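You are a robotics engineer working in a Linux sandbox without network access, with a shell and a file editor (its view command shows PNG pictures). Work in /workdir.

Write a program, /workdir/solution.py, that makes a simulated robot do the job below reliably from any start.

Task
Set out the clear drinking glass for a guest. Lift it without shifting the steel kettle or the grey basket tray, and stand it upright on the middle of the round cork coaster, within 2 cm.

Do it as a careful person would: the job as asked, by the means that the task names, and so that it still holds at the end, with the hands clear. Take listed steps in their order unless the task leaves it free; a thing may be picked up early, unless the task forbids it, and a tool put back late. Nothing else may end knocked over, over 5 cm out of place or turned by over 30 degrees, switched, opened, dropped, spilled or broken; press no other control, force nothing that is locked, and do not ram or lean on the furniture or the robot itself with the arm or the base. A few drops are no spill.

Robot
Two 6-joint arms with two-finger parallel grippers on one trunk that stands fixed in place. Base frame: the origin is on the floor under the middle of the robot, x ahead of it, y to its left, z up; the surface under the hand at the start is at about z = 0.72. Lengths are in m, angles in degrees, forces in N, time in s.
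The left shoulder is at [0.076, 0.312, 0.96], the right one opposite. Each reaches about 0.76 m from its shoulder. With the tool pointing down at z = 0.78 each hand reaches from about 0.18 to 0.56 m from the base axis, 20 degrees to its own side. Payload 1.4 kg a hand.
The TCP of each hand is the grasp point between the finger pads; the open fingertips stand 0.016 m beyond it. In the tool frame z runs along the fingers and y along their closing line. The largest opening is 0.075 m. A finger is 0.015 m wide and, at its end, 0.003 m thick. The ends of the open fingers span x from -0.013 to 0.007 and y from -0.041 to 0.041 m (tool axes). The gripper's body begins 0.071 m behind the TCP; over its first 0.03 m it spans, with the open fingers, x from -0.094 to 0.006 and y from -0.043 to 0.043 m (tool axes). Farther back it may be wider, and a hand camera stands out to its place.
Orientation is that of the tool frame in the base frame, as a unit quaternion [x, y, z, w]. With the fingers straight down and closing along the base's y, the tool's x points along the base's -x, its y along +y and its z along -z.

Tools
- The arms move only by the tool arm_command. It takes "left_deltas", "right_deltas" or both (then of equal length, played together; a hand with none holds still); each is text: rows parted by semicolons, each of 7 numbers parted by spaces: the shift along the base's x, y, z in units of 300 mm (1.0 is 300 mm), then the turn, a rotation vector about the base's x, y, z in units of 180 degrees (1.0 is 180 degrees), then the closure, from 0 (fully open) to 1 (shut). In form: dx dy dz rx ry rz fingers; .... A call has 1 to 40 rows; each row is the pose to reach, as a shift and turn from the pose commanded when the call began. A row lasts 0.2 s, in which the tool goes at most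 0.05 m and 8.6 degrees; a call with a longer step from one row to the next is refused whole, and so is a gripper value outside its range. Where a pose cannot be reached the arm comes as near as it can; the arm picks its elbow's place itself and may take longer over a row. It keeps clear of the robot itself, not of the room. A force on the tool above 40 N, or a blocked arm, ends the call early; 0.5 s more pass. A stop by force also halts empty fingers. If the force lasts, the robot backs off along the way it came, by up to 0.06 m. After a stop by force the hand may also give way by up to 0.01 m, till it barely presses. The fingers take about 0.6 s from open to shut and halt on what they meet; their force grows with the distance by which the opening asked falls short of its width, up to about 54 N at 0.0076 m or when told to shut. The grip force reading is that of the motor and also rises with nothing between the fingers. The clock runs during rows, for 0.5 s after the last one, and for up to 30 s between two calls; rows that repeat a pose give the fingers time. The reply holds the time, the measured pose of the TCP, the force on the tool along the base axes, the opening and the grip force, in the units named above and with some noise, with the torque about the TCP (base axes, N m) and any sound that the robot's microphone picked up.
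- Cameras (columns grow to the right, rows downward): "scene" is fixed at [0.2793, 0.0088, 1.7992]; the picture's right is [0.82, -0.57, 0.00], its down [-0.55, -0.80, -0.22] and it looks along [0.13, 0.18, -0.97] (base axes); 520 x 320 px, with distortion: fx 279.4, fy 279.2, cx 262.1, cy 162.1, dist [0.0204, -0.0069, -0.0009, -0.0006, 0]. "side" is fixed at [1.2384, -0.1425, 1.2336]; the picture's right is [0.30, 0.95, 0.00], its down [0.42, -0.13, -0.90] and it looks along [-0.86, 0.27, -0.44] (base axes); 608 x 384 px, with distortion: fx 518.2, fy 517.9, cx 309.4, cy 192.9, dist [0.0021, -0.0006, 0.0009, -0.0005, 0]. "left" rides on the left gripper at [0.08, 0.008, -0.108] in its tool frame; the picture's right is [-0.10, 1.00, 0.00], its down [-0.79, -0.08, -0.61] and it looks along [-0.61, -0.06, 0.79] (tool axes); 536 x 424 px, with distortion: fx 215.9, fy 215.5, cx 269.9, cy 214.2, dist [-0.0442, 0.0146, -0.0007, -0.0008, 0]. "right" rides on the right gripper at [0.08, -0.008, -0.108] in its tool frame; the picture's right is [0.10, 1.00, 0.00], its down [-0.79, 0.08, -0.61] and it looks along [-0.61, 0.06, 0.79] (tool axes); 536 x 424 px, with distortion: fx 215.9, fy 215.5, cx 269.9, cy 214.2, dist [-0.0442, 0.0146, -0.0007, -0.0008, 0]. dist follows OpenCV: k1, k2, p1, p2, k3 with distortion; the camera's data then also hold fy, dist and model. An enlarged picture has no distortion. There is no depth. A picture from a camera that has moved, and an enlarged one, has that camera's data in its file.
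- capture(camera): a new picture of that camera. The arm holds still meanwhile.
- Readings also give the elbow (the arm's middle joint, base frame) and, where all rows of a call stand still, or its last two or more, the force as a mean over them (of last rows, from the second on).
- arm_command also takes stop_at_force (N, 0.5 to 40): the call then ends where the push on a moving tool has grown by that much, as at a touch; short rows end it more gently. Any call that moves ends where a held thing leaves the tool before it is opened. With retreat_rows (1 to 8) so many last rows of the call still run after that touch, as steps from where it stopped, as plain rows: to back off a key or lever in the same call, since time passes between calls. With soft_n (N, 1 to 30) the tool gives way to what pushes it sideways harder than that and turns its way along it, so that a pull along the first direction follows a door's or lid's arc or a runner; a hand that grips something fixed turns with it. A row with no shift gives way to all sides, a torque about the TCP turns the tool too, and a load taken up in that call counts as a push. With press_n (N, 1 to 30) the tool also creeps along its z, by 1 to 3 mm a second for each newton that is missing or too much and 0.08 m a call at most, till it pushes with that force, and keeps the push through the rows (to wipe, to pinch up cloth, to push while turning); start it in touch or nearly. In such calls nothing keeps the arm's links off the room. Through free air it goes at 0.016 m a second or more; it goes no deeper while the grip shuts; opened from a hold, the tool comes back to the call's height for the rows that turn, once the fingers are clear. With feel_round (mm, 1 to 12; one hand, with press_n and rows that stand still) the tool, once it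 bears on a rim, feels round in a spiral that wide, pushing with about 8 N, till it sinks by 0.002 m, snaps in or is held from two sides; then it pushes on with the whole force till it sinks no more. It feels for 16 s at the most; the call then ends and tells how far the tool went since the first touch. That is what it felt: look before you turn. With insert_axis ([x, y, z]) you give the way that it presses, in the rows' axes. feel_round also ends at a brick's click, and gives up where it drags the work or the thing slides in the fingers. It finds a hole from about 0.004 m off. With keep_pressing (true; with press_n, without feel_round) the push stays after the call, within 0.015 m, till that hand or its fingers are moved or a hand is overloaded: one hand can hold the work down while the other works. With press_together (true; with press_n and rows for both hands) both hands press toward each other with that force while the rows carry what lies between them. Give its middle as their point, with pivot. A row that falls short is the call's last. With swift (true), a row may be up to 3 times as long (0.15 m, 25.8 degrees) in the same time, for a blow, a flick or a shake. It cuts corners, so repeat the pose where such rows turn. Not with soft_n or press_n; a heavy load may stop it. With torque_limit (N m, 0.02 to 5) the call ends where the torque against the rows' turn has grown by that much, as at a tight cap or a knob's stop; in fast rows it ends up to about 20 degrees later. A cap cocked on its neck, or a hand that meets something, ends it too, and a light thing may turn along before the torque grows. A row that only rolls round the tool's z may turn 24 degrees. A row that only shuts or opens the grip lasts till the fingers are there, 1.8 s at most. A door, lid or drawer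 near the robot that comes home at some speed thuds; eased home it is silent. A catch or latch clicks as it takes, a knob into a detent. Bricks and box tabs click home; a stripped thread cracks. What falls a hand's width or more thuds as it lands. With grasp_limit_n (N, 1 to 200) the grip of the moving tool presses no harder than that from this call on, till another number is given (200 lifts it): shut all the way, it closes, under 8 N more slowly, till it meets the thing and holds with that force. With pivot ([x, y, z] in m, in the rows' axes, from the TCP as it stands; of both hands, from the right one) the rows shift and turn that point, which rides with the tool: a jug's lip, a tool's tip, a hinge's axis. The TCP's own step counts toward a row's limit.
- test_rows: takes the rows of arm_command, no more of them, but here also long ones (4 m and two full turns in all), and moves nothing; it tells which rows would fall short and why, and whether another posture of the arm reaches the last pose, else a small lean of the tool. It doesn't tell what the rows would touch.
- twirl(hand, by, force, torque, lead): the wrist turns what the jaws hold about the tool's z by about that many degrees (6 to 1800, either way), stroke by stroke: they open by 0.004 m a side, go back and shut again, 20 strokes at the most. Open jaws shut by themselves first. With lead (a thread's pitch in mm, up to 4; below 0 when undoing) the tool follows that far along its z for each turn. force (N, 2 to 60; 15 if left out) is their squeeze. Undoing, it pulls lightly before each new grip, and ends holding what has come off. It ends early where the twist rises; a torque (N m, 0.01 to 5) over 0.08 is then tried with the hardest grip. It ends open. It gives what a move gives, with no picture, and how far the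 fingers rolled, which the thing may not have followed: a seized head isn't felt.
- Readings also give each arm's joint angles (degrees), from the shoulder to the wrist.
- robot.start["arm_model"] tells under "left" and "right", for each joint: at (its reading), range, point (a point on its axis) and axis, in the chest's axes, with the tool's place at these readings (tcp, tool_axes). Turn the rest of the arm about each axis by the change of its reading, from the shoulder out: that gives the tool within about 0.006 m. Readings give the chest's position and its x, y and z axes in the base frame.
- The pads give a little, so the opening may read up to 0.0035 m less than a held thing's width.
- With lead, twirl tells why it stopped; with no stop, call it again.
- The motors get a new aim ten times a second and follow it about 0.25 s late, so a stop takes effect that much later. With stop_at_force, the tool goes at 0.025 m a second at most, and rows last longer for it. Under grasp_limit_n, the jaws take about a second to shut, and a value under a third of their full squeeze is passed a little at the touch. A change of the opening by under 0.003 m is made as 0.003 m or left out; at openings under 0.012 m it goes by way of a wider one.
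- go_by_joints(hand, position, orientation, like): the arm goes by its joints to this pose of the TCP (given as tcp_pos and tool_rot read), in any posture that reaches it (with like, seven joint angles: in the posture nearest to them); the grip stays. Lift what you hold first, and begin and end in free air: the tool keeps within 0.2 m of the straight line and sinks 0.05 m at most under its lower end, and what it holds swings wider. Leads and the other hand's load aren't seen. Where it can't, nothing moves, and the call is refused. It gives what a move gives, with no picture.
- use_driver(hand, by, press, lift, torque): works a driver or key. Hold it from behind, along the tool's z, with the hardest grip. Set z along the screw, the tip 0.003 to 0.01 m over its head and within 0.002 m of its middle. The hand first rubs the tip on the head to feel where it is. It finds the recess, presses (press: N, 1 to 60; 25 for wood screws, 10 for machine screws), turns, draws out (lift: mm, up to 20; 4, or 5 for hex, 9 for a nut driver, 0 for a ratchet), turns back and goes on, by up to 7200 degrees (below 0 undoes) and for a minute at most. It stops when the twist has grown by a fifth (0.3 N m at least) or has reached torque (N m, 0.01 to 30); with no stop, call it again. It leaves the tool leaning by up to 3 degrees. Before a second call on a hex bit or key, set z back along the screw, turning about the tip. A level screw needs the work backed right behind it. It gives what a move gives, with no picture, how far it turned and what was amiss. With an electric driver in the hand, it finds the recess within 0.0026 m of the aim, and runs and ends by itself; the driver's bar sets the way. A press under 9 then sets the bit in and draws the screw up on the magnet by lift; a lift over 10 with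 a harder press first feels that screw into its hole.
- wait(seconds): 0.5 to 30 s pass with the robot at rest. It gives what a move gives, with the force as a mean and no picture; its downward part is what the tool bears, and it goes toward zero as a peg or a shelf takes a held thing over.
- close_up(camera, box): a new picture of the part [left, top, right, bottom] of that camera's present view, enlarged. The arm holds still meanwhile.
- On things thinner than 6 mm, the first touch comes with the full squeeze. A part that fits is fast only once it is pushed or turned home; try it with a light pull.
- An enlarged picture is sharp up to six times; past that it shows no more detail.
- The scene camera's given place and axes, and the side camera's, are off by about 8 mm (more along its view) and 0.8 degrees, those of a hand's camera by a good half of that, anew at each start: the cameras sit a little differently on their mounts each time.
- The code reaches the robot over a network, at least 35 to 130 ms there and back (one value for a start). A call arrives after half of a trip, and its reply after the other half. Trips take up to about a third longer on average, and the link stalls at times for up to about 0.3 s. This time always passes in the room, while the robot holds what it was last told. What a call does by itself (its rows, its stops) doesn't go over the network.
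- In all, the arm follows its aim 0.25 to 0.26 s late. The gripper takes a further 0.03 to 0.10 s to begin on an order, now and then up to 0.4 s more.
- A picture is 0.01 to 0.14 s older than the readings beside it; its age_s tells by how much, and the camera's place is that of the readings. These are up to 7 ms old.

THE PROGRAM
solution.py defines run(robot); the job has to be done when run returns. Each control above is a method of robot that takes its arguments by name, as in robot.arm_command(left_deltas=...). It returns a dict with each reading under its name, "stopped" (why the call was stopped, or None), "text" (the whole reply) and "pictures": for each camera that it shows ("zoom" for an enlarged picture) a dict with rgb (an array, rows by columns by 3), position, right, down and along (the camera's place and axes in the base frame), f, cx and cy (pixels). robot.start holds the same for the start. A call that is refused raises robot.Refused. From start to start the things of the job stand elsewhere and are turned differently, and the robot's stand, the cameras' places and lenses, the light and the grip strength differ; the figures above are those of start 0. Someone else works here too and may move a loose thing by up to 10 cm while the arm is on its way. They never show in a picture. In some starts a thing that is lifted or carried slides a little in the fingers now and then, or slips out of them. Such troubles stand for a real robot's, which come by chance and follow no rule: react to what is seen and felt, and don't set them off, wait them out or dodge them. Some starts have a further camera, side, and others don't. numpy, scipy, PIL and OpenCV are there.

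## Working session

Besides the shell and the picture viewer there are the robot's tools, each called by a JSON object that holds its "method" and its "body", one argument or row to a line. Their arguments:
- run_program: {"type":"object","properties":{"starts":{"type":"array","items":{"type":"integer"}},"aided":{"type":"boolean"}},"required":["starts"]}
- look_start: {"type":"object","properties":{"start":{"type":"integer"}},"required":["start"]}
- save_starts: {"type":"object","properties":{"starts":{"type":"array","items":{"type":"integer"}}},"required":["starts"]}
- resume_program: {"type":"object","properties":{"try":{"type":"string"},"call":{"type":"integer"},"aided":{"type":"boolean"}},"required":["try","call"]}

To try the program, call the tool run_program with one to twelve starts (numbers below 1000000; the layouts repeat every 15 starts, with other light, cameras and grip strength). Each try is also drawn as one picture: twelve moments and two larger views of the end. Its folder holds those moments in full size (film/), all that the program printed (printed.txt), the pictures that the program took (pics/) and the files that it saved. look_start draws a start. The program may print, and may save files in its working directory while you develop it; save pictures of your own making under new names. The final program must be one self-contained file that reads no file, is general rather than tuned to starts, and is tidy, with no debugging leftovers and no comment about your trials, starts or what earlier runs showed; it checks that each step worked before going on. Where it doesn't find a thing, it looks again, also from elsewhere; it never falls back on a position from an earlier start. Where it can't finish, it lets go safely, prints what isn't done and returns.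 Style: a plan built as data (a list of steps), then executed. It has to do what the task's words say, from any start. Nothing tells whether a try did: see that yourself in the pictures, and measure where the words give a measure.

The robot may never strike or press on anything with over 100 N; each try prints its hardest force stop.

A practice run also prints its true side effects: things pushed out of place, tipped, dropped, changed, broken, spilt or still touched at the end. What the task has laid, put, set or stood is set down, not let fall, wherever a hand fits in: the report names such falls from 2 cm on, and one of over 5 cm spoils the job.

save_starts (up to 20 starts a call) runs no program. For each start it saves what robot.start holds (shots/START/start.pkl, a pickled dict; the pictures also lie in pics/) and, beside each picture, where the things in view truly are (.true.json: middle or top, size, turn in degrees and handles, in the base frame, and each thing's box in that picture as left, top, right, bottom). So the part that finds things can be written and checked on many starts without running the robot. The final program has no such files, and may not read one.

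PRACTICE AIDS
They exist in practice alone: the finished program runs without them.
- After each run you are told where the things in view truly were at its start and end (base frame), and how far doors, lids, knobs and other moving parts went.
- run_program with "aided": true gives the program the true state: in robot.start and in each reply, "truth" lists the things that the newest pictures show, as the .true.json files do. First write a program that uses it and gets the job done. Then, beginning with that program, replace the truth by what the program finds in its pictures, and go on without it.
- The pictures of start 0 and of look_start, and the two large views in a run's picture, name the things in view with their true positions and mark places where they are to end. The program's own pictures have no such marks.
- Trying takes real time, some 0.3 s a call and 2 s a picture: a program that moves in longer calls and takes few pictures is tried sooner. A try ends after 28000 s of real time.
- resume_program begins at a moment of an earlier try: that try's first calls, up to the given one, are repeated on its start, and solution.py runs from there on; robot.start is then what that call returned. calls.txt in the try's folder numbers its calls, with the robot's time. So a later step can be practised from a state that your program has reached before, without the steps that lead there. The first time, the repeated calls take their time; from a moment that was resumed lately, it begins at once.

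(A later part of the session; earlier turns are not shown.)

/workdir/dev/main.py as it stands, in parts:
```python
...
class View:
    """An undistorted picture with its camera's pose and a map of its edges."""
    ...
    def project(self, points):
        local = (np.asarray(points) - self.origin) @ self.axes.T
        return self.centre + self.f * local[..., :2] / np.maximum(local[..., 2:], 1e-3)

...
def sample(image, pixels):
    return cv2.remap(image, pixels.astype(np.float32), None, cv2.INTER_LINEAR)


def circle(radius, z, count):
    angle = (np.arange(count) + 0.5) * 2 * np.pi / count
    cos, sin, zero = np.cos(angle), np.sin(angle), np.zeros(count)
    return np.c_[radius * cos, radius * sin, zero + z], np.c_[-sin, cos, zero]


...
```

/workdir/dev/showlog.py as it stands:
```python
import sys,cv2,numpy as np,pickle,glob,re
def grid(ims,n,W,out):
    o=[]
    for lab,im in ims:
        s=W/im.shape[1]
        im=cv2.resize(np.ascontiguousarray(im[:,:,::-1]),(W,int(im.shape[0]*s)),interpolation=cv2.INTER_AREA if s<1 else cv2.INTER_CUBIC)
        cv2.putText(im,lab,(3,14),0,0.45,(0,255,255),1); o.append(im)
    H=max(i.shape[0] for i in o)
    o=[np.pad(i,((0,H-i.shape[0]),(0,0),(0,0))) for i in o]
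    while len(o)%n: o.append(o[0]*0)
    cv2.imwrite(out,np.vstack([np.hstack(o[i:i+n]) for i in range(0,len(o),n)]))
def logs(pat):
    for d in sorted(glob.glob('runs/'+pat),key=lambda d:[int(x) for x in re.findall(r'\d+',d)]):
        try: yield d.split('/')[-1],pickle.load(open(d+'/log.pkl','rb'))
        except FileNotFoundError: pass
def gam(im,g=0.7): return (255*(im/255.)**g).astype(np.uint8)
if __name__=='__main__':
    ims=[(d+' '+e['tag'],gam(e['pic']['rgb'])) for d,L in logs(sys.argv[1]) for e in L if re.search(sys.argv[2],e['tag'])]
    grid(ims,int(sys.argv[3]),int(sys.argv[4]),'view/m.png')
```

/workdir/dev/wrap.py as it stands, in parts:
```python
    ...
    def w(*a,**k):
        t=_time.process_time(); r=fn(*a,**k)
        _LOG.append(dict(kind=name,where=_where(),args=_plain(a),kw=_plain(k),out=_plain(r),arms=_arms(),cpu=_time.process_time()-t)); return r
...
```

{"method": "run_program", "body": {
  "starts": [200,201,202,203,204,205,206,207,208,209,210,211]
}}

```text
start 200: the program ran to its end; ended at 137 s after 101 calls; force stops 0; side effects: none; picture: runs/018_start200/film.png
truly, at the start (base frame, m): drinking glass middle [0.589, 0.121, 0.777], turned -35.0 degrees; coaster top [0.548, -0.275, 0.726], turned -131.0 degrees; steel kettle middle [0.743, 0.154, 0.814], turned -28.0 degrees; coaster middle [0.548, -0.275, 0.723], turned -131.0 degrees; left zip lip middle [0.569, 0.017, 0.726], turned -41.0 degrees; middle zip lip middle [0.613, -0.022, 0.726], turned -41.0 degrees
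truly, at the end (base frame, m): drinking glass middle [0.549, -0.275, 0.78], turned -75.0 degrees; coaster top [0.549, -0.275, 0.726], turned -131.0 degrees; steel kettle middle [0.743, 0.154, 0.814], turned -28.0 degrees
truly, parts that move: kettle lid turns from 0 (shut) to 82 (open) degrees: -0 at the start, -0 to -0 on the way, -0 at the end; kettle switch turns from 0 (shut) to 14 (open) degrees: 0 at the start, 0 to 0 on the way, 0 at the end
Done: the glass stands on the coaster, about 1 mm from its middle.

start 201: the program ran to its end; ended at 70 s after 54 calls; force stops 0; side effects: none; picture: runs/018_start201/film.png
truly, at the start (base frame, m): drinking glass middle [0.552, -0.331, 0.777], turned -80.0 degrees; coaster top [0.282, -0.387, 0.726], turned -1.0 degrees; steel kettle middle [0.684, -0.417, 0.814], turned -73.0 degrees; coaster middle [0.282, -0.387, 0.723], turned -1.0 degrees; left zip lip middle [0.464, -0.39, 0.726], turned -86.0 degrees; middle zip lip middle [0.468, -0.45, 0.726], turned -86.0 degrees; clear zip bag middle [0.531, -0.445, 0.729]; paper napkin middle [0.527, -0.447, 0.725], its own corners [[0.482, -0.393, 0.724], [0.499, -0.51, 0.725], [0.572, -0.5, 0.725], [0.555, -0.383, 0.725]], 100% lying open; paper napkin middle [0.53, -0.443, 0.724], its own corners [[0.487, -0.389, 0.724], [0.499, -0.506, 0.724], [0.573, -0.498, 0.724], [0.56, -0.381, 0.724]], 100% lying open; paper napkin middle [0.536, -0.451, 0.724], its own corners [[0.499, -0.392, 0.724], [0.499, -0.51, 0.724], [0.573, -0.51, 0.724], [0.573, -0.392, 0.724]], 100% lying open; grey basket tray middle [0.606, -0.411, 0.754], turned -86.0 degrees; kettle lid middle [0.679, -0.399, 0.899], turned to -0.0 degrees (shut 0.0, open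 82.0); kettle switch middle [0.707, -0.491, 0.905], turned to 0.0 degrees (shut 0.0, open 14.0)
truly, at the end (base frame, m): drinking glass middle [0.281, -0.384, 0.78], turned -135.0 degrees; coaster top [0.283, -0.388, 0.726], turned 0.0 degrees; steel kettle middle [0.684, -0.417, 0.814], turned -73.0 degrees; coaster middle [0.283, -0.388, 0.723], turned 0.0 degrees; middle zip lip middle [0.468, -0.45, 0.726], turned -86.0 degrees; right zip lip middle [0.472, -0.509, 0.726], turned -86.0 degrees; left zip lip middle [0.464, -0.39, 0.726], turned -86.0 degrees; clear zip bag middle [0.531, -0.445, 0.729]; paper napkin middle [0.527, -0.447, 0.725], its own corners [[0.482, -0.393, 0.724], [0.499, -0.51, 0.725], [0.572, -0.5, 0.725], [0.555, -0.383, 0.725]], 100% lying open; paper napkin middle [0.53, -0.443, 0.724], its own corners [[0.487, -0.389, 0.724], [0.499, -0.506, 0.724], [0.573, -0.498, 0.724], [0.56, -0.381, 0.724]], 100% lying open; paper napkin middle [0.536, -0.451, 0.724], its own corners [[0.499, -0.392, 0.724], [0.499, -0.51, 0.724], [0.573, -0.51, 0.724], [0.573, -0.392, 0.724]], 100% lying open
truly, parts that move: kettle lid turns from 0 (shut) to 82 (open) degrees: -0 at the start, -0 to -0 on the way, -0 at the end; kettle switch turns from 0 (shut) to 14 (open) degrees: 0 at the start, 0 to 0 on the way, 0 at the end
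Done: the glass stands on the coaster, about 3 mm from its middle.

start 202: the program ran to its end; ended at 137 s after 97 calls; force stops 0; side effects: none; picture: runs/018_start202/film.png
truly, at the start (base frame, m): drinking glass middle [0.624, 0.086, 0.777], turned -35.0 degrees; coaster top [0.581, -0.25, 0.726], turned 166.0 degrees; steel kettle middle [0.779, 0.118, 0.814], turned -28.0 degrees; left zip lip middle [0.604, -0.019, 0.726], turned -41.0 degrees; coaster middle [0.581, -0.25, 0.723], turned 166.0 degrees; kettle lid middle [0.762, 0.127, 0.899], turned to -0.0 degrees (shut 0.0, open 82.0); middle zip lip middle [0.649, -0.058, 0.726], turned -41.0 degrees; grey basket tray middle [0.719, 0.067, 0.754], turned -41.0 degrees; clear zip bag middle [0.69, -0.01, 0.729]; paper napkin middle [0.688, -0.009, 0.724], its own corners [[0.619, -0.001, 0.724], [0.711, -0.075, 0.724], [0.757, -0.018, 0.724], [0.665, 0.056, 0.724]], 100% lying open; paper napkin middle [0.688, -0.014, 0.725], its own corners [[0.619, -0.008, 0.724], [0.713, -0.079, 0.725], [0.758, -0.02, 0.725], [0.664, 0.051, 0.725]], 100% lying open; paper napkin middle [0.698, -0.01, 0.724], its own corners [[0.63, 0.005, 0.724], [0.714, -0.078, 0.724], [0.766, -0.026, 0.724], [0.683, 0.058, 0.724]], 100% lying open; right zip lip middle [0.694, -0.096, 0.726], turned -41.0 degrees
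truly, at the end (base frame, m): drinking glass middle [0.579, -0.251, 0.78], turned -75.0 degrees; coaster top [0.582, -0.25, 0.726], turned 166.0 degrees; steel kettle middle [0.779, 0.118, 0.814], turned -28.0 degrees
truly, parts that move: kettle lid turns from 0 (shut) to 82 (open) degrees: -0 at the start, -0 to -0 on the way, -0 at the end; kettle switch turns from 0 (shut) to 14 (open) degrees: 0 at the start, 0 to 0 on the way, 0 at the end
Done: the glass stands on the coaster, about 4 mm from its middle.

start 203: the program ran to its end; ended at 78 s after 56 calls; force stops 0; side effects: none; picture: runs/018_start203/film.png
truly, at the start (base frame, m): drinking glass middle [0.553, 0.086, 0.777], turned -35.0 degrees; coaster top [0.342, -0.23, 0.726], turned -150.0 degrees; steel kettle middle [0.708, 0.118, 0.814], turned -28.0 degrees; coaster middle [0.342, -0.23, 0.723], turned -150.0 degrees; left zip lip middle [0.533, -0.019, 0.726], turned -41.0 degrees; middle zip lip middle [0.578, -0.058, 0.726], turned -41.0 degrees; right zip lip middle [0.623, -0.096, 0.726], turned -41.0 degrees; clear zip bag middle [0.619, -0.01, 0.729]; paper napkin middle [0.618, -0.014, 0.725], its own corners [[0.548, -0.008, 0.724], [0.643, -0.079, 0.725], [0.687, -0.02, 0.725], [0.593, 0.051, 0.725]], 100% lying open; paper napkin middle [0.617, -0.009, 0.724], its own corners [[0.548, -0.001, 0.724], [0.64, -0.075, 0.724], [0.686, -0.018, 0.724], [0.595, 0.056, 0.724]], 100% lying open; paper napkin middle [0.627, -0.01, 0.724], its own corners [[0.559, 0.005, 0.724], [0.643, -0.078, 0.724], [0.695, -0.026, 0.724], [0.612, 0.058, 0.724]], 100% lying open
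truly, at the end (base frame, m): drinking glass middle [0.342, -0.229, 0.78], turned -75.0 degrees; coaster top [0.342, -0.231, 0.726], turned -150.0 degrees; steel kettle middle [0.708, 0.118, 0.814], turned -28.0 degrees; coaster middle [0.342, -0.231, 0.723], turned -150.0 degrees
truly, parts that move: kettle lid turns from 0 (shut) to 82 (open) degrees: -0 at the start, -0 to -0 on the way, -0 at the end; kettle switch turns from 0 (shut) to 14 (open) degrees: 0 at the start, 0 to 0 on the way, 0 at the end
Done: the glass stands on the coaster, about 2 mm from its middle.

start 204: the program ran to its end; ended at 147 s after 107 calls; force stops 0; side effects: none; picture: runs/018_start204/film.png
truly, at the start (base frame, m): drinking glass middle [0.589, 0.122, 0.777], turned -35.0 degrees; coaster top [0.424, -0.231, 0.726], turned -127.0 degrees; steel kettle middle [0.743, 0.154, 0.814], turned -28.0 degrees; coaster middle [0.424, -0.231, 0.723], turned -127.0 degrees; left zip lip middle [0.569, 0.017, 0.726], turned -41.0 degrees; middle zip lip middle [0.614, -0.022, 0.726], turned -41.0 degrees
truly, at the end (base frame, m): drinking glass middle [0.423, -0.234, 0.78], turned -69.0 degrees; coaster top [0.424, -0.231, 0.726], turned -127.0 degrees; steel kettle middle [0.743, 0.154, 0.814], turned -28.0 degrees; coaster middle [0.424, -0.231, 0.723], turned -127.0 degrees
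truly, parts that move: kettle lid turns from 0 (shut) to 82 (open) degrees: -0 at the start, -0 to -0 on the way, -0 at the end; kettle switch turns from 0 (shut) to 14 (open) degrees: 0 at the start, 0 to 0 on the way, 0 at the end
Could not approach the glass: the glass does not stand where it was seen.
Done: the glass stands on the coaster, about 6 mm from its middle.

start 205: the program ran to its end; ended at 77 s after 53 calls; force stops 0; side effects: none; picture: runs/018_start205/film.png
truly, at the start (base frame, m): drinking glass middle [0.518, 0.121, 0.777], turned -35.0 degrees; coaster top [0.421, -0.182, 0.726], turned -12.0 degrees; steel kettle middle [0.673, 0.154, 0.814], turned -28.0 degrees; coaster middle [0.421, -0.182, 0.723], turned -12.0 degrees; left zip lip middle [0.498, 0.017, 0.726], turned -41.0 degrees; middle zip lip middle [0.543, -0.022, 0.726], turned -41.0 degrees; right zip lip middle [0.588, -0.061, 0.726], turned -41.0 degrees; clear zip bag middle [0.584, 0.025, 0.729]; paper napkin middle [0.582, 0.022, 0.725], its own corners [[0.513, 0.028, 0.724], [0.607, -0.043, 0.725], [0.652, 0.016, 0.725], [0.557, 0.087, 0.725]], 100% lying open; paper napkin middle [0.582, 0.026, 0.724], its own corners [[0.513, 0.034, 0.724], [0.605, -0.04, 0.724], [0.651, 0.018, 0.724], [0.559, 0.092, 0.724]], 100% lying open; paper napkin middle [0.592, 0.025, 0.724], its own corners [[0.524, 0.041, 0.724], [0.608, -0.042, 0.724], [0.66, 0.01, 0.724], [0.576, 0.093, 0.724]], 100% lying open
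truly, at the end (base frame, m): drinking glass middle [0.423, -0.186, 0.78], turned -71.0 degrees; coaster top [0.421, -0.182, 0.726], turned -12.0 degrees; steel kettle middle [0.673, 0.154, 0.814], turned -28.0 degrees
truly, parts that move: kettle lid turns from 0 (shut) to 82 (open) degrees: -0 at the start, -0 to -0 on the way, -0 at the end; kettle switch turns from 0 (shut) to 14 (open) degrees: 0 at the start, 0 to 0 on the way, 0 at the end
Done: the glass stands on the coaster, about 4 mm from its middle.

start 206: the program ran to its end; ended at 569 s after 399 calls; force stops 0; side effects: none; picture: runs/018_start206/film.png
truly, at the start (base frame, m): drinking glass middle [0.589, 0.122, 0.777], turned -35.0 degrees; coaster top [0.449, -0.17, 0.726], turned 117.0 degrees; steel kettle middle [0.743, 0.154, 0.814], turned -28.0 degrees; coaster middle [0.449, -0.17, 0.723], turned 117.0 degrees; left zip lip middle [0.569, 0.017, 0.726], turned -41.0 degrees; kettle lid middle [0.726, 0.163, 0.899], turned to -0.0 degrees (shut 0.0, open 82.0); middle zip lip middle [0.614, -0.022, 0.726], turned -41.0 degrees; grey basket tray middle [0.684, 0.103, 0.754], turned -40.0 degrees; clear zip bag middle [0.655, 0.025, 0.729]; paper napkin middle [0.653, 0.022, 0.725], its own corners [[0.584, 0.028, 0.724], [0.678, -0.043, 0.725], [0.722, 0.016, 0.725], [0.628, 0.087, 0.725]], 100% lying open; paper napkin middle [0.663, 0.025, 0.724], its own corners [[0.595, 0.041, 0.724], [0.678, -0.042, 0.724], [0.731, 0.01, 0.724], [0.647, 0.093, 0.724]], 100% lying open; right zip lip middle [0.658, -0.061, 0.726], turned -41.0 degrees
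truly, at the end (base frame, m): drinking glass middle [0.56, -0.128, 0.774], turned -62.0 degrees; coaster top [0.449, -0.17, 0.726], turned 117.0 degrees; steel kettle middle [0.743, 0.154, 0.814], turned -28.0 degrees
truly, parts that move: kettle lid turns from 0 (shut) to 82 (open) degrees: -0 at the start, -0 to -0 on the way, -0 at the end; kettle switch turns from 0 (shut) to 14 (open) degrees: 0 at the start, 0 to 0 on the way, 0 at the end
Could not line the glass up: the hand's camera does not see the coaster.
Could not approach the glass: the glass does not stand where it was seen.
Could not line the glass up: the hand's camera does not see the coaster.
Could not line the glass up: the hand's camera does not see the coaster.
Could not line the glass up: the hand's camera does not see the coaster.
Could not line the glass up: the hand's camera does not see the coaster.
Could not line the glass up: the hand's camera does not see the coaster.
Could not line the glass up: the hand's camera does not see the coaster.
Could not line the glass up: the hand's camera does not see the coaster.
Could not line the glass up: the hand's camera does not see the coaster.
Not done: the glass stands about 116 mm from the middle of the coaster.

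start 207: the program ran to its end; ended at 74 s after 53 calls; force stops 0; side effects: none; picture: runs/018_start207/film.png
truly, at the start (base frame, m): drinking glass middle [0.589, 0.121, 0.777], turned -35.0 degrees; coaster top [0.483, -0.08, 0.726], turned -150.0 degrees; steel kettle middle [0.743, 0.154, 0.814], turned -28.0 degrees; coaster middle [0.483, -0.08, 0.723], turned -150.0 degrees; left zip lip middle [0.569, 0.017, 0.726], turned -41.0 degrees; middle zip lip middle [0.613, -0.022, 0.726], turned -41.0 degrees; right zip lip middle [0.658, -0.061, 0.726], turned -41.0 degrees; clear zip bag middle [0.655, 0.025, 0.729]; paper napkin middle [0.653, 0.022, 0.725], its own corners [[0.584, 0.028, 0.724], [0.678, -0.043, 0.725], [0.722, 0.016, 0.725], [0.628, 0.087, 0.725]], 100% lying open; paper napkin middle [0.663, 0.025, 0.724], its own corners [[0.595, 0.041, 0.724], [0.678, -0.043, 0.724], [0.731, 0.01, 0.724], [0.647, 0.093, 0.724]], 100% lying open
truly, at the end (base frame, m): drinking glass middle [0.484, -0.082, 0.78], turned -58.0 degrees; coaster top [0.484, -0.081, 0.726], turned -150.0 degrees; steel kettle middle [0.743, 0.154, 0.814], turned -28.0 degrees
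truly, parts that move: kettle lid turns from 0 (shut) to 82 (open) degrees: -0 at the start, -0 to -0 on the way, -0 at the end; kettle switch turns from 0 (shut) to 14 (open) degrees: 0 at the start, 0 to 0 on the way, 0 at the end
Done: the glass stands on the coaster, about 0 mm from its middle.

start 208: the program ran to its end; ended at 77 s after 57 calls; force stops 0; side effects: none; picture: runs/018_start208/film.png
truly, at the start (base frame, m): drinking glass middle [0.553, 0.157, 0.777], turned -35.0 degrees; coaster top [0.385, -0.13, 0.726], turned 0.0 degrees; steel kettle middle [0.708, 0.189, 0.814], turned -28.0 degrees; coaster middle [0.385, -0.13, 0.723], turned 0.0 degrees; left zip lip middle [0.533, 0.052, 0.726], turned -41.0 degrees; middle zip lip middle [0.578, 0.013, 0.726], turned -41.0 degrees; right zip lip middle [0.623, -0.026, 0.726], turned -41.0 degrees
truly, at the end (base frame, m): drinking glass middle [0.386, -0.13, 0.78], turned -72.0 degrees; coaster top [0.386, -0.132, 0.726], turned 1.0 degrees; steel kettle middle [0.708, 0.189, 0.814], turned -28.0 degrees
truly, parts that move: kettle lid turns from 0 (shut) to 82 (open) degrees: -0 at the start, -0 to -0 on the way, -0 at the end; kettle switch turns from 0 (shut) to 14 (open) degrees: 0 at the start, 0 to 0 on the way, 0 at the end
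Done: the glass stands on the coaster, about 0 mm from its middle.

start 209: the program ran to its end; ended at 136 s after 96 calls; force stops 0; side effects: none; picture: runs/018_start209/film.png
truly, at the start (base frame, m): drinking glass middle [0.589, 0.121, 0.777], turned -35.0 degrees; coaster top [0.556, -0.204, 0.726], turned -124.0 degrees; steel kettle middle [0.743, 0.154, 0.814], turned -28.0 degrees; coaster middle [0.556, -0.204, 0.723], turned -124.0 degrees; left zip lip middle [0.569, 0.017, 0.726], turned -41.0 degrees; middle zip lip middle [0.613, -0.022, 0.726], turned -41.0 degrees; right zip lip middle [0.658, -0.061, 0.726], turned -41.0 degrees; clear zip bag middle [0.655, 0.025, 0.729]; paper napkin middle [0.653, 0.022, 0.725], its own corners [[0.584, 0.028, 0.724], [0.678, -0.043, 0.725], [0.722, 0.016, 0.725], [0.628, 0.087, 0.725]], 100% lying open; paper napkin middle [0.663, 0.025, 0.724], its own corners [[0.595, 0.041, 0.724], [0.678, -0.043, 0.724], [0.731, 0.01, 0.724], [0.647, 0.093, 0.724]], 100% lying open
truly, at the end (base frame, m): drinking glass middle [0.556, -0.207, 0.78], turned -80.0 degrees; coaster top [0.558, -0.204, 0.726], turned -124.0 degrees; steel kettle middle [0.743, 0.154, 0.814], turned -28.0 degrees
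truly, parts that move: kettle lid turns from 0 (shut) to 82 (open) degrees: -0 at the start, -0 to -0 on the way, -0 at the end; kettle switch turns from 0 (shut) to 14 (open) degrees: 0 at the start, 0 to 0 on the way, 0 at the end
Done: the glass stands on the coaster, about 3 mm from its middle.

start 210: the program ran to its end; ended at 76 s after 53 calls; force stops 0; side effects: none; picture: runs/018_start210/film.png
truly, at the start (base frame, m): drinking glass middle [0.589, 0.121, 0.777], turned -35.0 degrees; coaster top [0.455, -0.117, 0.726], turned -77.0 degrees; steel kettle middle [0.743, 0.154, 0.814], turned -28.0 degrees; coaster middle [0.455, -0.117, 0.723], turned -77.0 degrees; left zip lip middle [0.569, 0.017, 0.726], turned -41.0 degrees; middle zip lip middle [0.613, -0.022, 0.726], turned -41.0 degrees; right zip lip middle [0.658, -0.061, 0.726], turned -41.0 degrees; clear zip bag middle [0.655, 0.025, 0.729]; paper napkin middle [0.653, 0.022, 0.725], its own corners [[0.584, 0.028, 0.724], [0.678, -0.043, 0.725], [0.722, 0.016, 0.725], [0.628, 0.087, 0.725]], 100% lying open; paper napkin middle [0.653, 0.026, 0.724], its own corners [[0.584, 0.034, 0.724], [0.675, -0.04, 0.724], [0.722, 0.018, 0.724], [0.63, 0.092, 0.724]], 100% lying open; kettle lid middle [0.726, 0.163, 0.899], turned to -0.0 degrees (shut 0.0, open 82.0); paper napkin middle [0.663, 0.025, 0.724], its own corners [[0.595, 0.041, 0.724], [0.678, -0.043, 0.724], [0.731, 0.01, 0.724], [0.647, 0.093, 0.724]], 100% lying open
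truly, at the end (base frame, m): drinking glass middle [0.456, -0.119, 0.78], turned -63.0 degrees; coaster top [0.455, -0.117, 0.726], turned -77.0 degrees; steel kettle middle [0.743, 0.154, 0.814], turned -28.0 degrees
truly, parts that move: kettle lid turns from 0 (shut) to 82 (open) degrees: -0 at the start, -0 to -0 on the way, -0 at the end; kettle switch turns from 0 (shut) to 14 (open) degrees: 0 at the start, 0 to 0 on the way, 0 at the end
Done: the glass stands on the coaster, about 3 mm from its middle.

start 211: the program ran to its end; ended at 243 s after 175 calls; force stops 0; side effects: none; picture: runs/018_start211/film.png
truly, at the start (base frame, m): drinking glass middle [0.624, 0.086, 0.777], turned -35.0 degrees; coaster top [0.617, -0.234, 0.726], turned 101.0 degrees; steel kettle middle [0.779, 0.118, 0.814], turned -28.0 degrees; coaster middle [0.617, -0.234, 0.723], turned 101.0 degrees; left zip lip middle [0.604, -0.019, 0.726], turned -41.0 degrees; middle zip lip middle [0.649, -0.058, 0.726], turned -41.0 degrees; right zip lip middle [0.694, -0.096, 0.726], turned -41.0 degrees; clear zip bag middle [0.69, -0.01, 0.729]; paper napkin middle [0.688, -0.014, 0.725], its own corners [[0.619, -0.008, 0.724], [0.713, -0.079, 0.725], [0.758, -0.02, 0.725], [0.664, 0.051, 0.725]], 100% lying open; paper napkin middle [0.698, -0.01, 0.724], its own corners [[0.63, 0.005, 0.724], [0.714, -0.078, 0.724], [0.766, -0.026, 0.724], [0.683, 0.058, 0.724]], 100% lying open
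truly, at the end (base frame, m): drinking glass middle [0.616, -0.236, 0.78], turned -83.0 degrees; coaster top [0.619, -0.234, 0.726], turned 101.0 degrees; steel kettle middle [0.779, 0.118, 0.814], turned -28.0 degrees
truly, parts that move: kettle lid turns from 0 (shut) to 82 (open) degrees: -0 at the start, -0 to -0 on the way, -0 at the end; kettle switch turns from 0 (shut) to 14 (open) degrees: 0 at the start, 0 to 0 on the way, 0 at the end
Could not raise the glass: the arm does not raise the glass.
Could not raise the glass: the left arm cannot reach the pose.
Done: the glass stands on the coaster, about 4 mm from its middle.
```

```bash
cd /workdir; python3 dev/rep.py '018_start206' 'see_coaster' | cut -c1-200; cp view/m.png view/a.png; python3 dev/rep.py '018_start211' 'grip|lift|rise|carry|line_up|set_down' | cut -c1-200 | head -90
```

```text
   fit_coaster 0.00 [496.9, -235.1, 725.4]
   fit_coaster 0.05 [456.4, -161.5, 730.2]
   fit_coaster 0.06 [457.0, -162.9, 729.6]
   fit_coaster 0.06 [456.5, -161.5, 729.7]
   fit_coaster 0.06 [457.1, -162.8, 729.5]
   fit_coaster 0.06 [456.9, -162.4, 730.2]
   fit_coaster 0.07 [456.7, -161.8, 730.5]
   fit_coaster 0.04 [449.1, -161.9, 741.6]
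   fit_coaster 0.06 [456.9, -162.8, 729.8]
24 grip l d[0.0, 0.0, 0.0] r[0.0, 0.0, 0.0] -> [627.9, 78.9, 810.1] F[-1.0, 1.1, 1.9] w0.0675 g52.8 
   fit_glass 0.51 rim[627.3, 78.6, 840.4] rel[-0.4, -0.4, 29.8] lean[0.1, -0.0] slack[0.2, 3.1, -0.2]
   fit_glass 0.50 rim[627.3, 78.7, 840.4] rel[-0.4, -0.3, 29.8] lean[0.0, 0.0] slack[0.2, 3.1, -0.2]
26 lift l d[6.1, -2.4, 50.0] r[-1.0, -2.6, -0.0] -> [623.8, 80.9, 829.4] F[13.5, -5.0, -3.2] w0.0675 g53.0 
   fit_glass 0.53 rim[624.0, 80.1, 860.8] rel[0.6, -0.7, 29.8] lean[1.1, -0.0] slack[0.2, 3.1, -0.2]
   fit_glass 0.52 rim[624.1, 80.1, 860.8] rel[0.6, -0.7, 29.8] lean[1.1, -0.1] slack[0.2, 3.1, -0.2]
28 rise_in_place/rise/bring l d[3.9, -1.5, 19.5] r[-0.4, -1.0, 0.3] -> [626.5, 80.5, 845.1] F[0.9, -0.6, -4.2] w0.0675 g52.9 
   fit_glass 0.57 rim[626.2, 80.1, 875.3] rel[0.0, -0.6, 29.8] lean[0.4, 0.0] slack[0.2, 3.1, -0.2]
   fit_glass 0.56 rim[626.3, 80.2, 875.3] rel[0.0, -0.5, 29.8] lean[0.3, 0.1] slack[0.2, 3.1, -0.2]
30 rise_in_place/rise/bring l d[1.4, -1.3, 75.0] r[-0.1, -0.4, 0.3] -> [632.7, 78.1, 939.1] F[-9.1, 4.3, -4.9] w0.0694 g53.0 
   fit_glass 0.00 rim[628.4, 76.5, 964.8] rel[-3.2, -2.9, 25.5] lean[-1.2, 2.4] slack[0.2, 3.1, -0.2]
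   fit_glass 0.57 rim[628.5, 79.5, 934.1] rel[-4.2, -0.1, -5.3] lean[1.0, 3.9] slack[0.2, 3.1, -0.2]
32 rise_in_place/rise/bring l d[-1.3, -1.0, 16.4] r[3.3, -2.3, 0.1] -> [631.1, 76.4, 947.1] F[-4.8, 1.7, -4.2] w0.0694 g53.1 
   fit_glass 0.63 rim[627.0, 78.0, 942.2] rel[-4.0, 0.2, -5.5] lean[1.1, 0.6] slack[0.2, 3.1, -0.2]
   fit_glass 0.61 rim[626.9, 78.0, 942.2] rel[-4.0, 0.2, -5.5] lean[1.1, 0.6] slack[0.2, 3.1, -0.2]
34 rise_in_place/rise/bring l d[0.3, 0.8, 8.2] r[0.2, -1.2, -0.2] -> [632.3, 76.8, 949.0] F[6.4, -2.0, -1.0] w0.0694 g53.4 
   fit_glass 0.60 rim[628.5, 78.2, 943.9] rel[-4.0, 0.2, -5.5] lean[0.5, -0.4] slack[0.2, 3.1, -0.2]
   fit_glass 0.58 rim[628.2, 78.4, 944.2] rel[-4.3, 0.2, -5.2] lean[0.5, -0.4] slack[0.2, 3.1, -0.2]
36 line_up/bring l d[-4.8, 2.1, -62.1] r[-0.6, -0.3, -0.1] -> [625.0, 80.3, 885.5] F[8.2, -4.9, -2.3] w0.0694 g53.4 
   fit_glass 0.58 rim[620.8, 81.6, 880.7] rel[-4.2, 0.2, -5.3] lean[0.2, -0.2] slack[0.2, 3.1, -0.2]
   fit_glass 0.56 rim[620.8, 81.7, 880.7] rel[-4.2, 0.2, -5.2] lean[0.1, -0.2] slack[0.2, 3.1, -0.2]
38 line_up/bring l d[2.9, -1.3, -24.2] r[-0.2, -0.1, 0.1] -> [630.0, 77.7, 878.4] F[1.1, -0.6, -1.3] w0.0694 g52.9 
   fit_glass 0.58 rim[625.7, 79.4, 873.6] rel[-4.5, 0.2, -5.2] lean[-1.8, -0.2] slack[0.2, 3.1, -0.2]
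   fit_glass 0.56 rim[625.7, 79.4, 873.6] rel[-4.5, 0.2, -5.2] lean[-1.8, -0.1] slack[0.2, 3.1, -0.2]
40 line_up/bring l d[-1.9, 0.8, -20.1] r[0.5, 1.7, -0.0] -> [627.0, 78.8, 860.2] F[-4.9, 2.5, -0.7] w0.0694 g53.2 
   fit_glass 0.55 rim[622.9, 80.3, 854.9] rel[-4.4, 0.3, -5.2] lean[-0.3, 0.0] slack[0.2, 3.1, -0.2]
   fit_glass 0.53 rim[622.9, 80.2, 854.9] rel[-4.4, 0.3, -5.2] lean[-0.3, 0.0] slack[0.2, 3.1, -0.2]
42 set_down l d[0.0, 0.0, -6.0] r[0.0, 0.0, 0.0] -> [626.7, 78.0, 854.0] F[-0.3, 1.2, 0.5] w0.0694 g53.1 
43 set_down l d[0.0, 0.0, -6.0] r[0.0, 0.0, 0.0] -> [627.8, 77.7, 850.5] F[0.5, -0.2, -0.5] w0.0694 g52.6 
44 set_down l d[0.0, -0.0, -6.0] r[0.0, 0.0, 0.0] -> [628.5, 77.6, 846.6] F[-0.9, -0.9, 0.7] w0.0694 g53.2 
45 set_down l d[0.0, 0.0, -6.0] r[0.0, 0.0, 0.0] -> [630.5, 76.8, 846.8] F[0.6, -0.5, 1.8] w0.0694 g52.8 
46 set_down l d[0.0, -0.0, -6.0] r[0.0, 0.0, 0.0] -> [632.0, 76.1, 846.1] F[0.3, -0.1, 3.6] w0.0694 g53.0 
   fit_glass 0.52 rim[627.8, 78.1, 841.5] rel[-4.7, 0.4, -5.1] lean[-0.1, 0.1] slack[0.2, 3.1, -0.2]
   fit_glass 0.51 rim[627.7, 78.1, 841.5] rel[-4.8, 0.3, -5.1] lean[-0.1, 0.1] slack[0.2, 3.1, -0.2]
72 grip l d[0.0, 0.0, 0.0] r[0.0, 0.0, 0.0] -> [631.2, 76.5, 811.5] F[-6.7, 2.5, 0.8] w0.0666 g52.8 
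   fit_glass 0.52 rim[629.0, 76.4, 840.6] rel[-2.0, -0.9, 28.7] lean[-0.1, -0.2] slack[0.2, 3.0, -0.3]
   fit_glass 0.51 rim[629.0, 76.4, 840.6] rel[-1.9, -0.9, 28.7] lean[-0.1, -0.1] slack[0.2, 3.0, -0.3]
74 lift l d[6.0, -2.4, 50.0] r[-1.0, -2.6, 0.0] -> [625.1, 79.2, 827.3] F[0.2, -0.7, -4.8] w0.0666 g52.7 
   fit_glass 0.50 rim[622.6, 79.4, 856.7] rel[-1.9, -0.7, 28.8] lean[1.8, -0.2] slack[0.2, 3.0, -0.3]
   fit_glass 0.49 rim[622.7, 79.4, 856.7] rel[-1.7, -0.7, 28.8] lean[1.9, -0.2] slack[0.2, 3.0, -0.3]
76 rise_in_place/rise/bring l d[8.1, -1.9, 23.8] r[-0.9, -1.6, 1.0] -> [635.2, 76.3, 856.3] F[0.4, -1.2, 0.6] w0.0694 g53.3 
   fit_glass 0.13 rim[630.9, 77.6, 878.6] rel[-4.4, -0.3, 21.9] lean[-1.2, -0.9] slack[0.2, 3.0, -0.3]
   fit_glass 0.64 rim[630.1, 78.3, 855.8] rel[-5.4, 0.1, -0.8] lean[-10.3, -0.4] slack[0.2, 3.0, -0.3]
78 rise_in_place/rise/bring l d[-0.2, -0.4, 23.7] r[3.4, 9.7, 0.3] -> [648.5, 69.8, 915.0] F[-3.2, 1.8, 0.1] w0.0 g41.0 stopped in row 4 (left hand): the held thing left the tool; the commanded pose i
99 grip l d[0.0, 0.0, 0.0] r[0.0, 0.0, 0.0] -> [650.8, 63.7, 815.3] F[-0.4, 0.3, 1.2] w0.0669 g52.9 
   fit_glass 0.53 rim[646.6, 64.4, 843.7] rel[-4.3, -0.8, 28.2] lean[-0.5, 0.0] slack[0.3, 3.9, -0.3]
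   fit_glass 0.53 rim[646.1, 64.6, 843.7] rel[-4.7, -0.9, 28.2] lean[-0.8, -0.1] slack[0.3, 3.9, -0.3]
101 lift l d[5.8, -2.3, 50.0] r[-1.0, -2.6, 0.0] -> [644.7, 67.1, 826.9] F[1.0, 0.6, -4.9] w0.0669 g53.0 
   fit_glass 0.54 rim[641.4, 67.7, 855.9] rel[-3.2, -0.6, 28.5] lean[1.0, -0.1] slack[0.3, 3.9, -0.3]
   fit_glass 0.53 rim[649.1, 66.6, 856.4] rel[4.3, 1.3, 29.0] lean[0.3, 0.1] slack[0.3, 3.9, -0.3]
103 rise_in_place/rise/bring l d[6.7, -3.4, 27.5] r[-0.5, -0.9, 0.9] -> [655.5, 63.4, 861.7] F[7.0, -2.2, -2.6] w0.0669 g53.1 
   fit_glass 0.61 rim[650.5, 65.1, 889.6] rel[-5.1, -0.2, 27.6] lean[0.5, -0.2] slack[0.3, 3.9, -0.3]
   fit_glass 0.61 rim[651.9, 64.8, 889.5] rel[-3.7, 0.0, 27.5] lean[1.6, -0.0] slack[0.3, 3.9, -0.3]
105 rise_in_place/rise/bring l d[-2.7, -0.8, 63.8] r[-0.4, -0.4, 0.5] -> [654.6, 62.3, 924.5] F[-1.4, 1.7, -3.9] w0.0669 g52.5 
   fit_glass 0.59 rim[649.6, 63.9, 953.1] rel[-5.4, -0.2, 27.9] lean[0.3, -0.2] slack[0.3, 3.9, -0.3]
   fit_glass 0.59 rim[650.0, 63.7, 953.0] rel[-4.9, -0.3, 27.8] lean[0.5, -0.3] slack[0.3, 3.9, -0.3]
107 carry/travel/bring l d[-135.2, -154.2, 0.3] r[-0.3, -0.1, -18.7] -> [521.1, -89.1, 925.2] F[2.7, -1.0, -2.9] w0.0659 g48.2 
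   fit_glass 0.62 rim[514.5, -84.1, 954.9] rel[-8.0, 0.0, 29.5] lean[-1.8, 2.1] slack[0.3, 3.9, -0.3]
   fit_glass 0.67 rim[512.6, -82.0, 955.4] rel[-10.8, 0.4, 30.0] lean[-3.3, 2.3] slack[0.3, 3.9, -0.3]
109 line_up/bring l d[-2.5, -0.6, -68.9] r[2.7, -0.0, -0.7] -> [517.7, -91.7, 876.7] F[-0.4, 0.1, 1.0] w0.0659 g48.5 
   fit_glass 0.66 rim[508.7, -85.3, 906.6] rel[-10.7, -0.7, 29.8] lean[-3.4, 0.5] slack[0.3, 3.9, -0.3]
   fit_glass 0.66 rim[508.7, -85.4, 906.6] rel[-10.6, -0.8, 29.8] lean[-3.4, 0.5] slack[0.3, 3.9, -0.3]
111 line_up/bring l d[2.3, 0.7, -40.3] r[2.6, 2.3, 0.1] -> [516.9, -89.4, 830.3] F[-5.3, 3.8, -1.2] w0.0659 g48.8 
   fit_glass 0.63 rim[508.4, -84.1, 861.3] rel[-9.2, -1.2, 30.7] lean[0.2, -0.2] slack[0.3, 3.9, -0.3]
   fit_glass 0.65 rim[509.9, -85.6, 860.8] rel[-7.1, -1.4, 30.2] lean[1.3, -0.4] slack[0.3, 3.9, -0.3]
113 line_up/bring l d[3.7, -2.0, -9.0] r[-0.3, -0.0, 0.3] -> [519.3, -90.2, 822.0] F[-4.2, 3.3, -0.8] w0.0659 g48.4 
   fit_glass 0.62 rim[511.7, -85.3, 852.6] rel[-8.6, -1.1, 30.5] lean[0.4, -0.1] slack[0.3, 3.9, -0.3]
   fit_glass 0.61 rim[511.7, -85.4, 852.6] rel[-8.5, -1.1, 30.5] lean[0.4, 0.0] slack[0.3, 3.9, -0.3]
115 set_down l d[0.0, -0.0, -6.0] r[0.0, 0.0, 0.0] -> [519.9, -90.9, 816.8] F[-4.9, 4.3, -1.6] w0.0659 g48.5 
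116 set_down l d[0.0, 0.0, -6.0] r[0.0, 0.0, 0.0] -> [522.0, -92.3, 814.1] F[-2.7, 1.8, -0.1] w0.0659 g49.0 
117 set_down l d[0.0, -0.0, -6.0] r[0.0, 0.0, 0.0] -> [522.8, -93.2, 810.4] F[-2.8, 1.7, 1.7] w0.0659 g48.6 
118 set_down l d[0.0, 0.0, -6.0] r[0.0, 0.0, 0.0] -> [524.0, -94.6, 810.1] F[-2.8, 2.0, 2.2] w0.0659 g48.1 
119 set_down l d[0.0, -0.0, -6.0] r[0.0, 0.0, 0.0] -> [525.7, -96.1, 810.5] F[0.5, -0.1, 4.2] w0.0659 g47.9 
   fit_glass 0.58 rim[519.4, -94.4, 841.7] rel[-5.9, -2.5, 31.1] lean[-1.7, 0.4] slack[0.3, 3.9, -0.3]
   fit_glass 0.58 rim[519.4, -94.4, 841.7] rel[-5.9, -2.5, 31.1] lean[-1.7, 0.3] slack[0.3, 3.9, -0.3]
146 grip r d[0.0, 0.0, 0.0] r[0.0, 0.0, 0.0] -> [533.1, -72.7, 800.7] F[-1.4, -0.6, 1.4] w0.0669 g52.9 
   fit_glass 0.46 rim[524.1, -76.5, 830.0] rel[-10.3, 0.3, 28.7] lean[0.3, 0.1] slack[0.4, 1.0, -0.2]
   fit_glass 0.46 rim[524.1, -76.5, 830.0] rel[-10.3, 0.3, 28.7] lean[0.3, 0.1] slack[0.4, 1.0, -0.2]
148 lift r d[6.4, 3.1, 50.0] r[1.2, -2.5, 0.0] -> [530.5, -74.0, 827.8] F[3.5, 1.6, -3.8] w0.0669 g52.8 
   fit_glass 0.57 rim[521.7, -77.5, 857.3] rel[-9.9, 0.4, 28.9] lean[1.2, 0.1] slack[0.4, 1.0, -0.2]
   fit_glass 0.55 rim[521.6, -77.6, 857.3] rel[-10.1, 0.3, 28.9] lean[1.1, 0.1] slack[0.4, 1.0, -0.2]
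150 rise_in_place/rise/bring r d[4.8, 3.0, 12.3] r[0.6, -1.0, 0.2] -> [535.2, -70.9, 840.0] F[3.7, 1.2, -3.0] w0.0669 g52.7 
   fit_glass 0.56 rim[526.1, -74.9, 869.2] rel[-10.7, 0.2, 28.6] lean[0.1, -0.2] slack[0.4, 1.0, -0.2]
   fit_glass 0.35 rim[529.1, -73.2, 852.8] rel[-7.3, 0.4, 12.2] lean[-4.1, -1.2] slack[0.4, 1.0, -0.2]
152 carry/travel/bring r d[98.7, -164.9, 0.1] r[-0.2, -0.1, -19.4] -> [635.3, -230.4, 853.4] F[-3.7, -0.3, -1.2] w0.0669 g53.4 
   fit_glass 0.54 rim[624.5, -230.9, 882.2] rel[-11.4, 0.7, 28.4] lean[-1.7, 0.5] slack[0.4, 1.0, -0.2]
   fit_glass 0.53 rim[624.5, -230.9, 882.2] rel[-11.3, 0.7, 28.4] lean[-1.7, 0.5] slack[0.4, 1.0, -0.2]
   fit_coaster 0.30 [620.1, -235.3, 728.9]
155 line_up/bring r d[-9.2, -4.7, -27.4] r[0.3, 1.8, -0.0] -> [627.0, -235.4, 827.3] F[1.1, 0.0, -0.1] w0.0669 g53.3 
   fit_glass 0.54 rim[616.4, -236.0, 856.6] rel[-10.9, 0.4, 28.7] lean[0.1, -0.2] slack[0.4, 1.0, -0.2]
```

View /workdir/view/a.png

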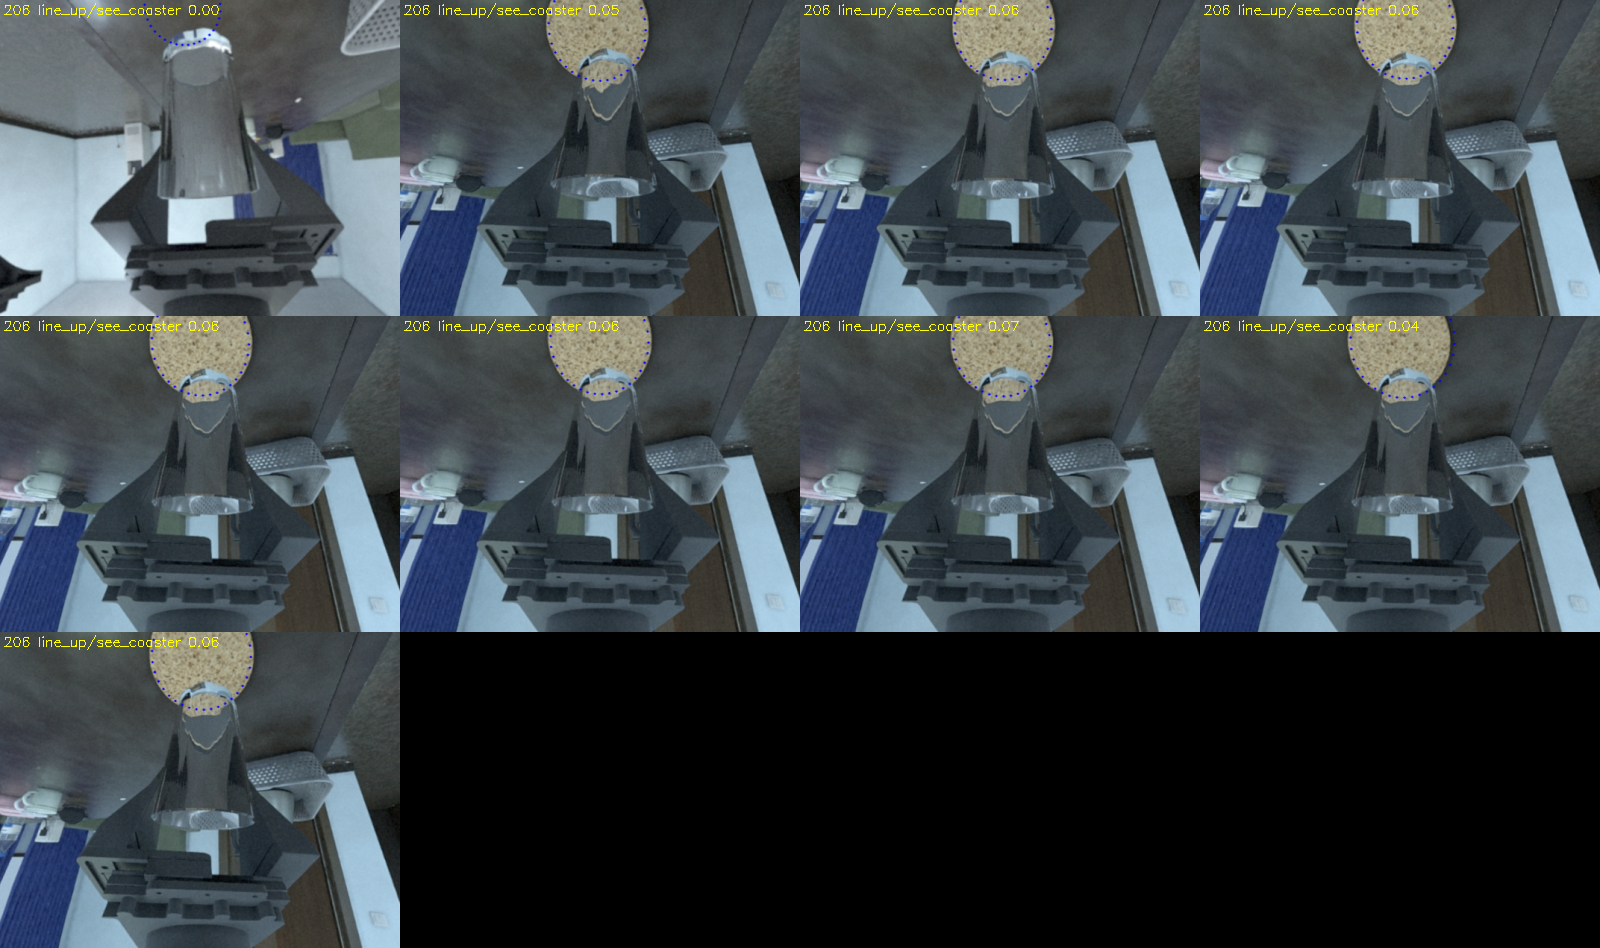

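```bash
cd /workdir; cat > dev/t19.py <<'E'
import sys,pickle; sys.path.insert(0,'dev')
from main import *
from showlog import logs
R=[];D=[]
for g in sys.argv[1:]:
  for d,L in logs(g):
    seen=set()
    for e in L:
        if e['kind']=='fit_coaster':
            v=e['args'][0]; cam='scene' if v['position'][2]>1.5 else 'side' if v['position'][0]>1.1 else 'hand'
            D.append((d,cam,e['where'],e['args'],e['out']))
            if cam in seen or e['out'][1]<0.03: continue
            seen.add(cam); v=View(v); rgb=cv2.GaussianBlur(v.rgb.astype(np.float32),(0,0),1.2)
            r,g_,b=rgb.transpose(2,0,1); w=(r-b)/(r+b+20); t=np.log(rgb.mean(2)+15)
            def ring(im,rad):
                p=v.project(circle(rad,0,48)[0]+e['out'][0]); ok=((p>0)&(p<v.size-1)).all(1)
                return np.median(sample(im,p[None])[0][ok])
            R.append((cam,d,ring(w,.044),ring(w,.06),np.median(w[rgb.sum(2)>0]),ring(t,.044)-ring(t,.06)))
pickle.dump(D,open('dev/coasters.pkl','wb'))
for cam in('scene','hand'):
    A=np.array([r[2:] for r in R if r[0]==cam]); print(cam,len(A))
    for n,x in (('in',A[:,0]),('out',A[:,1]),('med',A[:,2]),('in-out',A[:,0]-A[:,1]),('in-med',A[:,0]-A[:,2]),('out-med',A[:,1]-A[:,2]),('tone',A[:,3])): print('  ',n,np.percentile(x,[0,5,50,95,100]).round(3))
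print(len(D))
E
python3 dev/t19.py '01[2-8]_*'
```

```text
scene 45
   in [0.161 0.19  0.215 0.243 0.244]
   out [0.006 0.016 0.063 0.09  0.096]
   med [-0.102 -0.041 -0.01   0.03   0.071]
   in-out [0.111 0.119 0.154 0.202 0.214]
   in-med [0.173 0.194 0.223 0.252 0.264]
   out-med [0.022 0.04  0.064 0.116 0.124]
   tone [0.294 0.428 0.76  0.93  1.019]
hand 49
   in [0.131 0.18  0.233 0.274 0.292]
   out [-0.067 -0.025  0.045  0.086  0.095]
   med [-0.109 -0.105 -0.022  0.01   0.033]
   in-out [0.126 0.157 0.184 0.258 0.304]
   in-med [0.178 0.229 0.26  0.301 0.304]
   out-med [-0.019  0.033  0.071  0.114  0.124]
   tone [-0.315  0.327  0.825  0.933  0.96 ]
354
```

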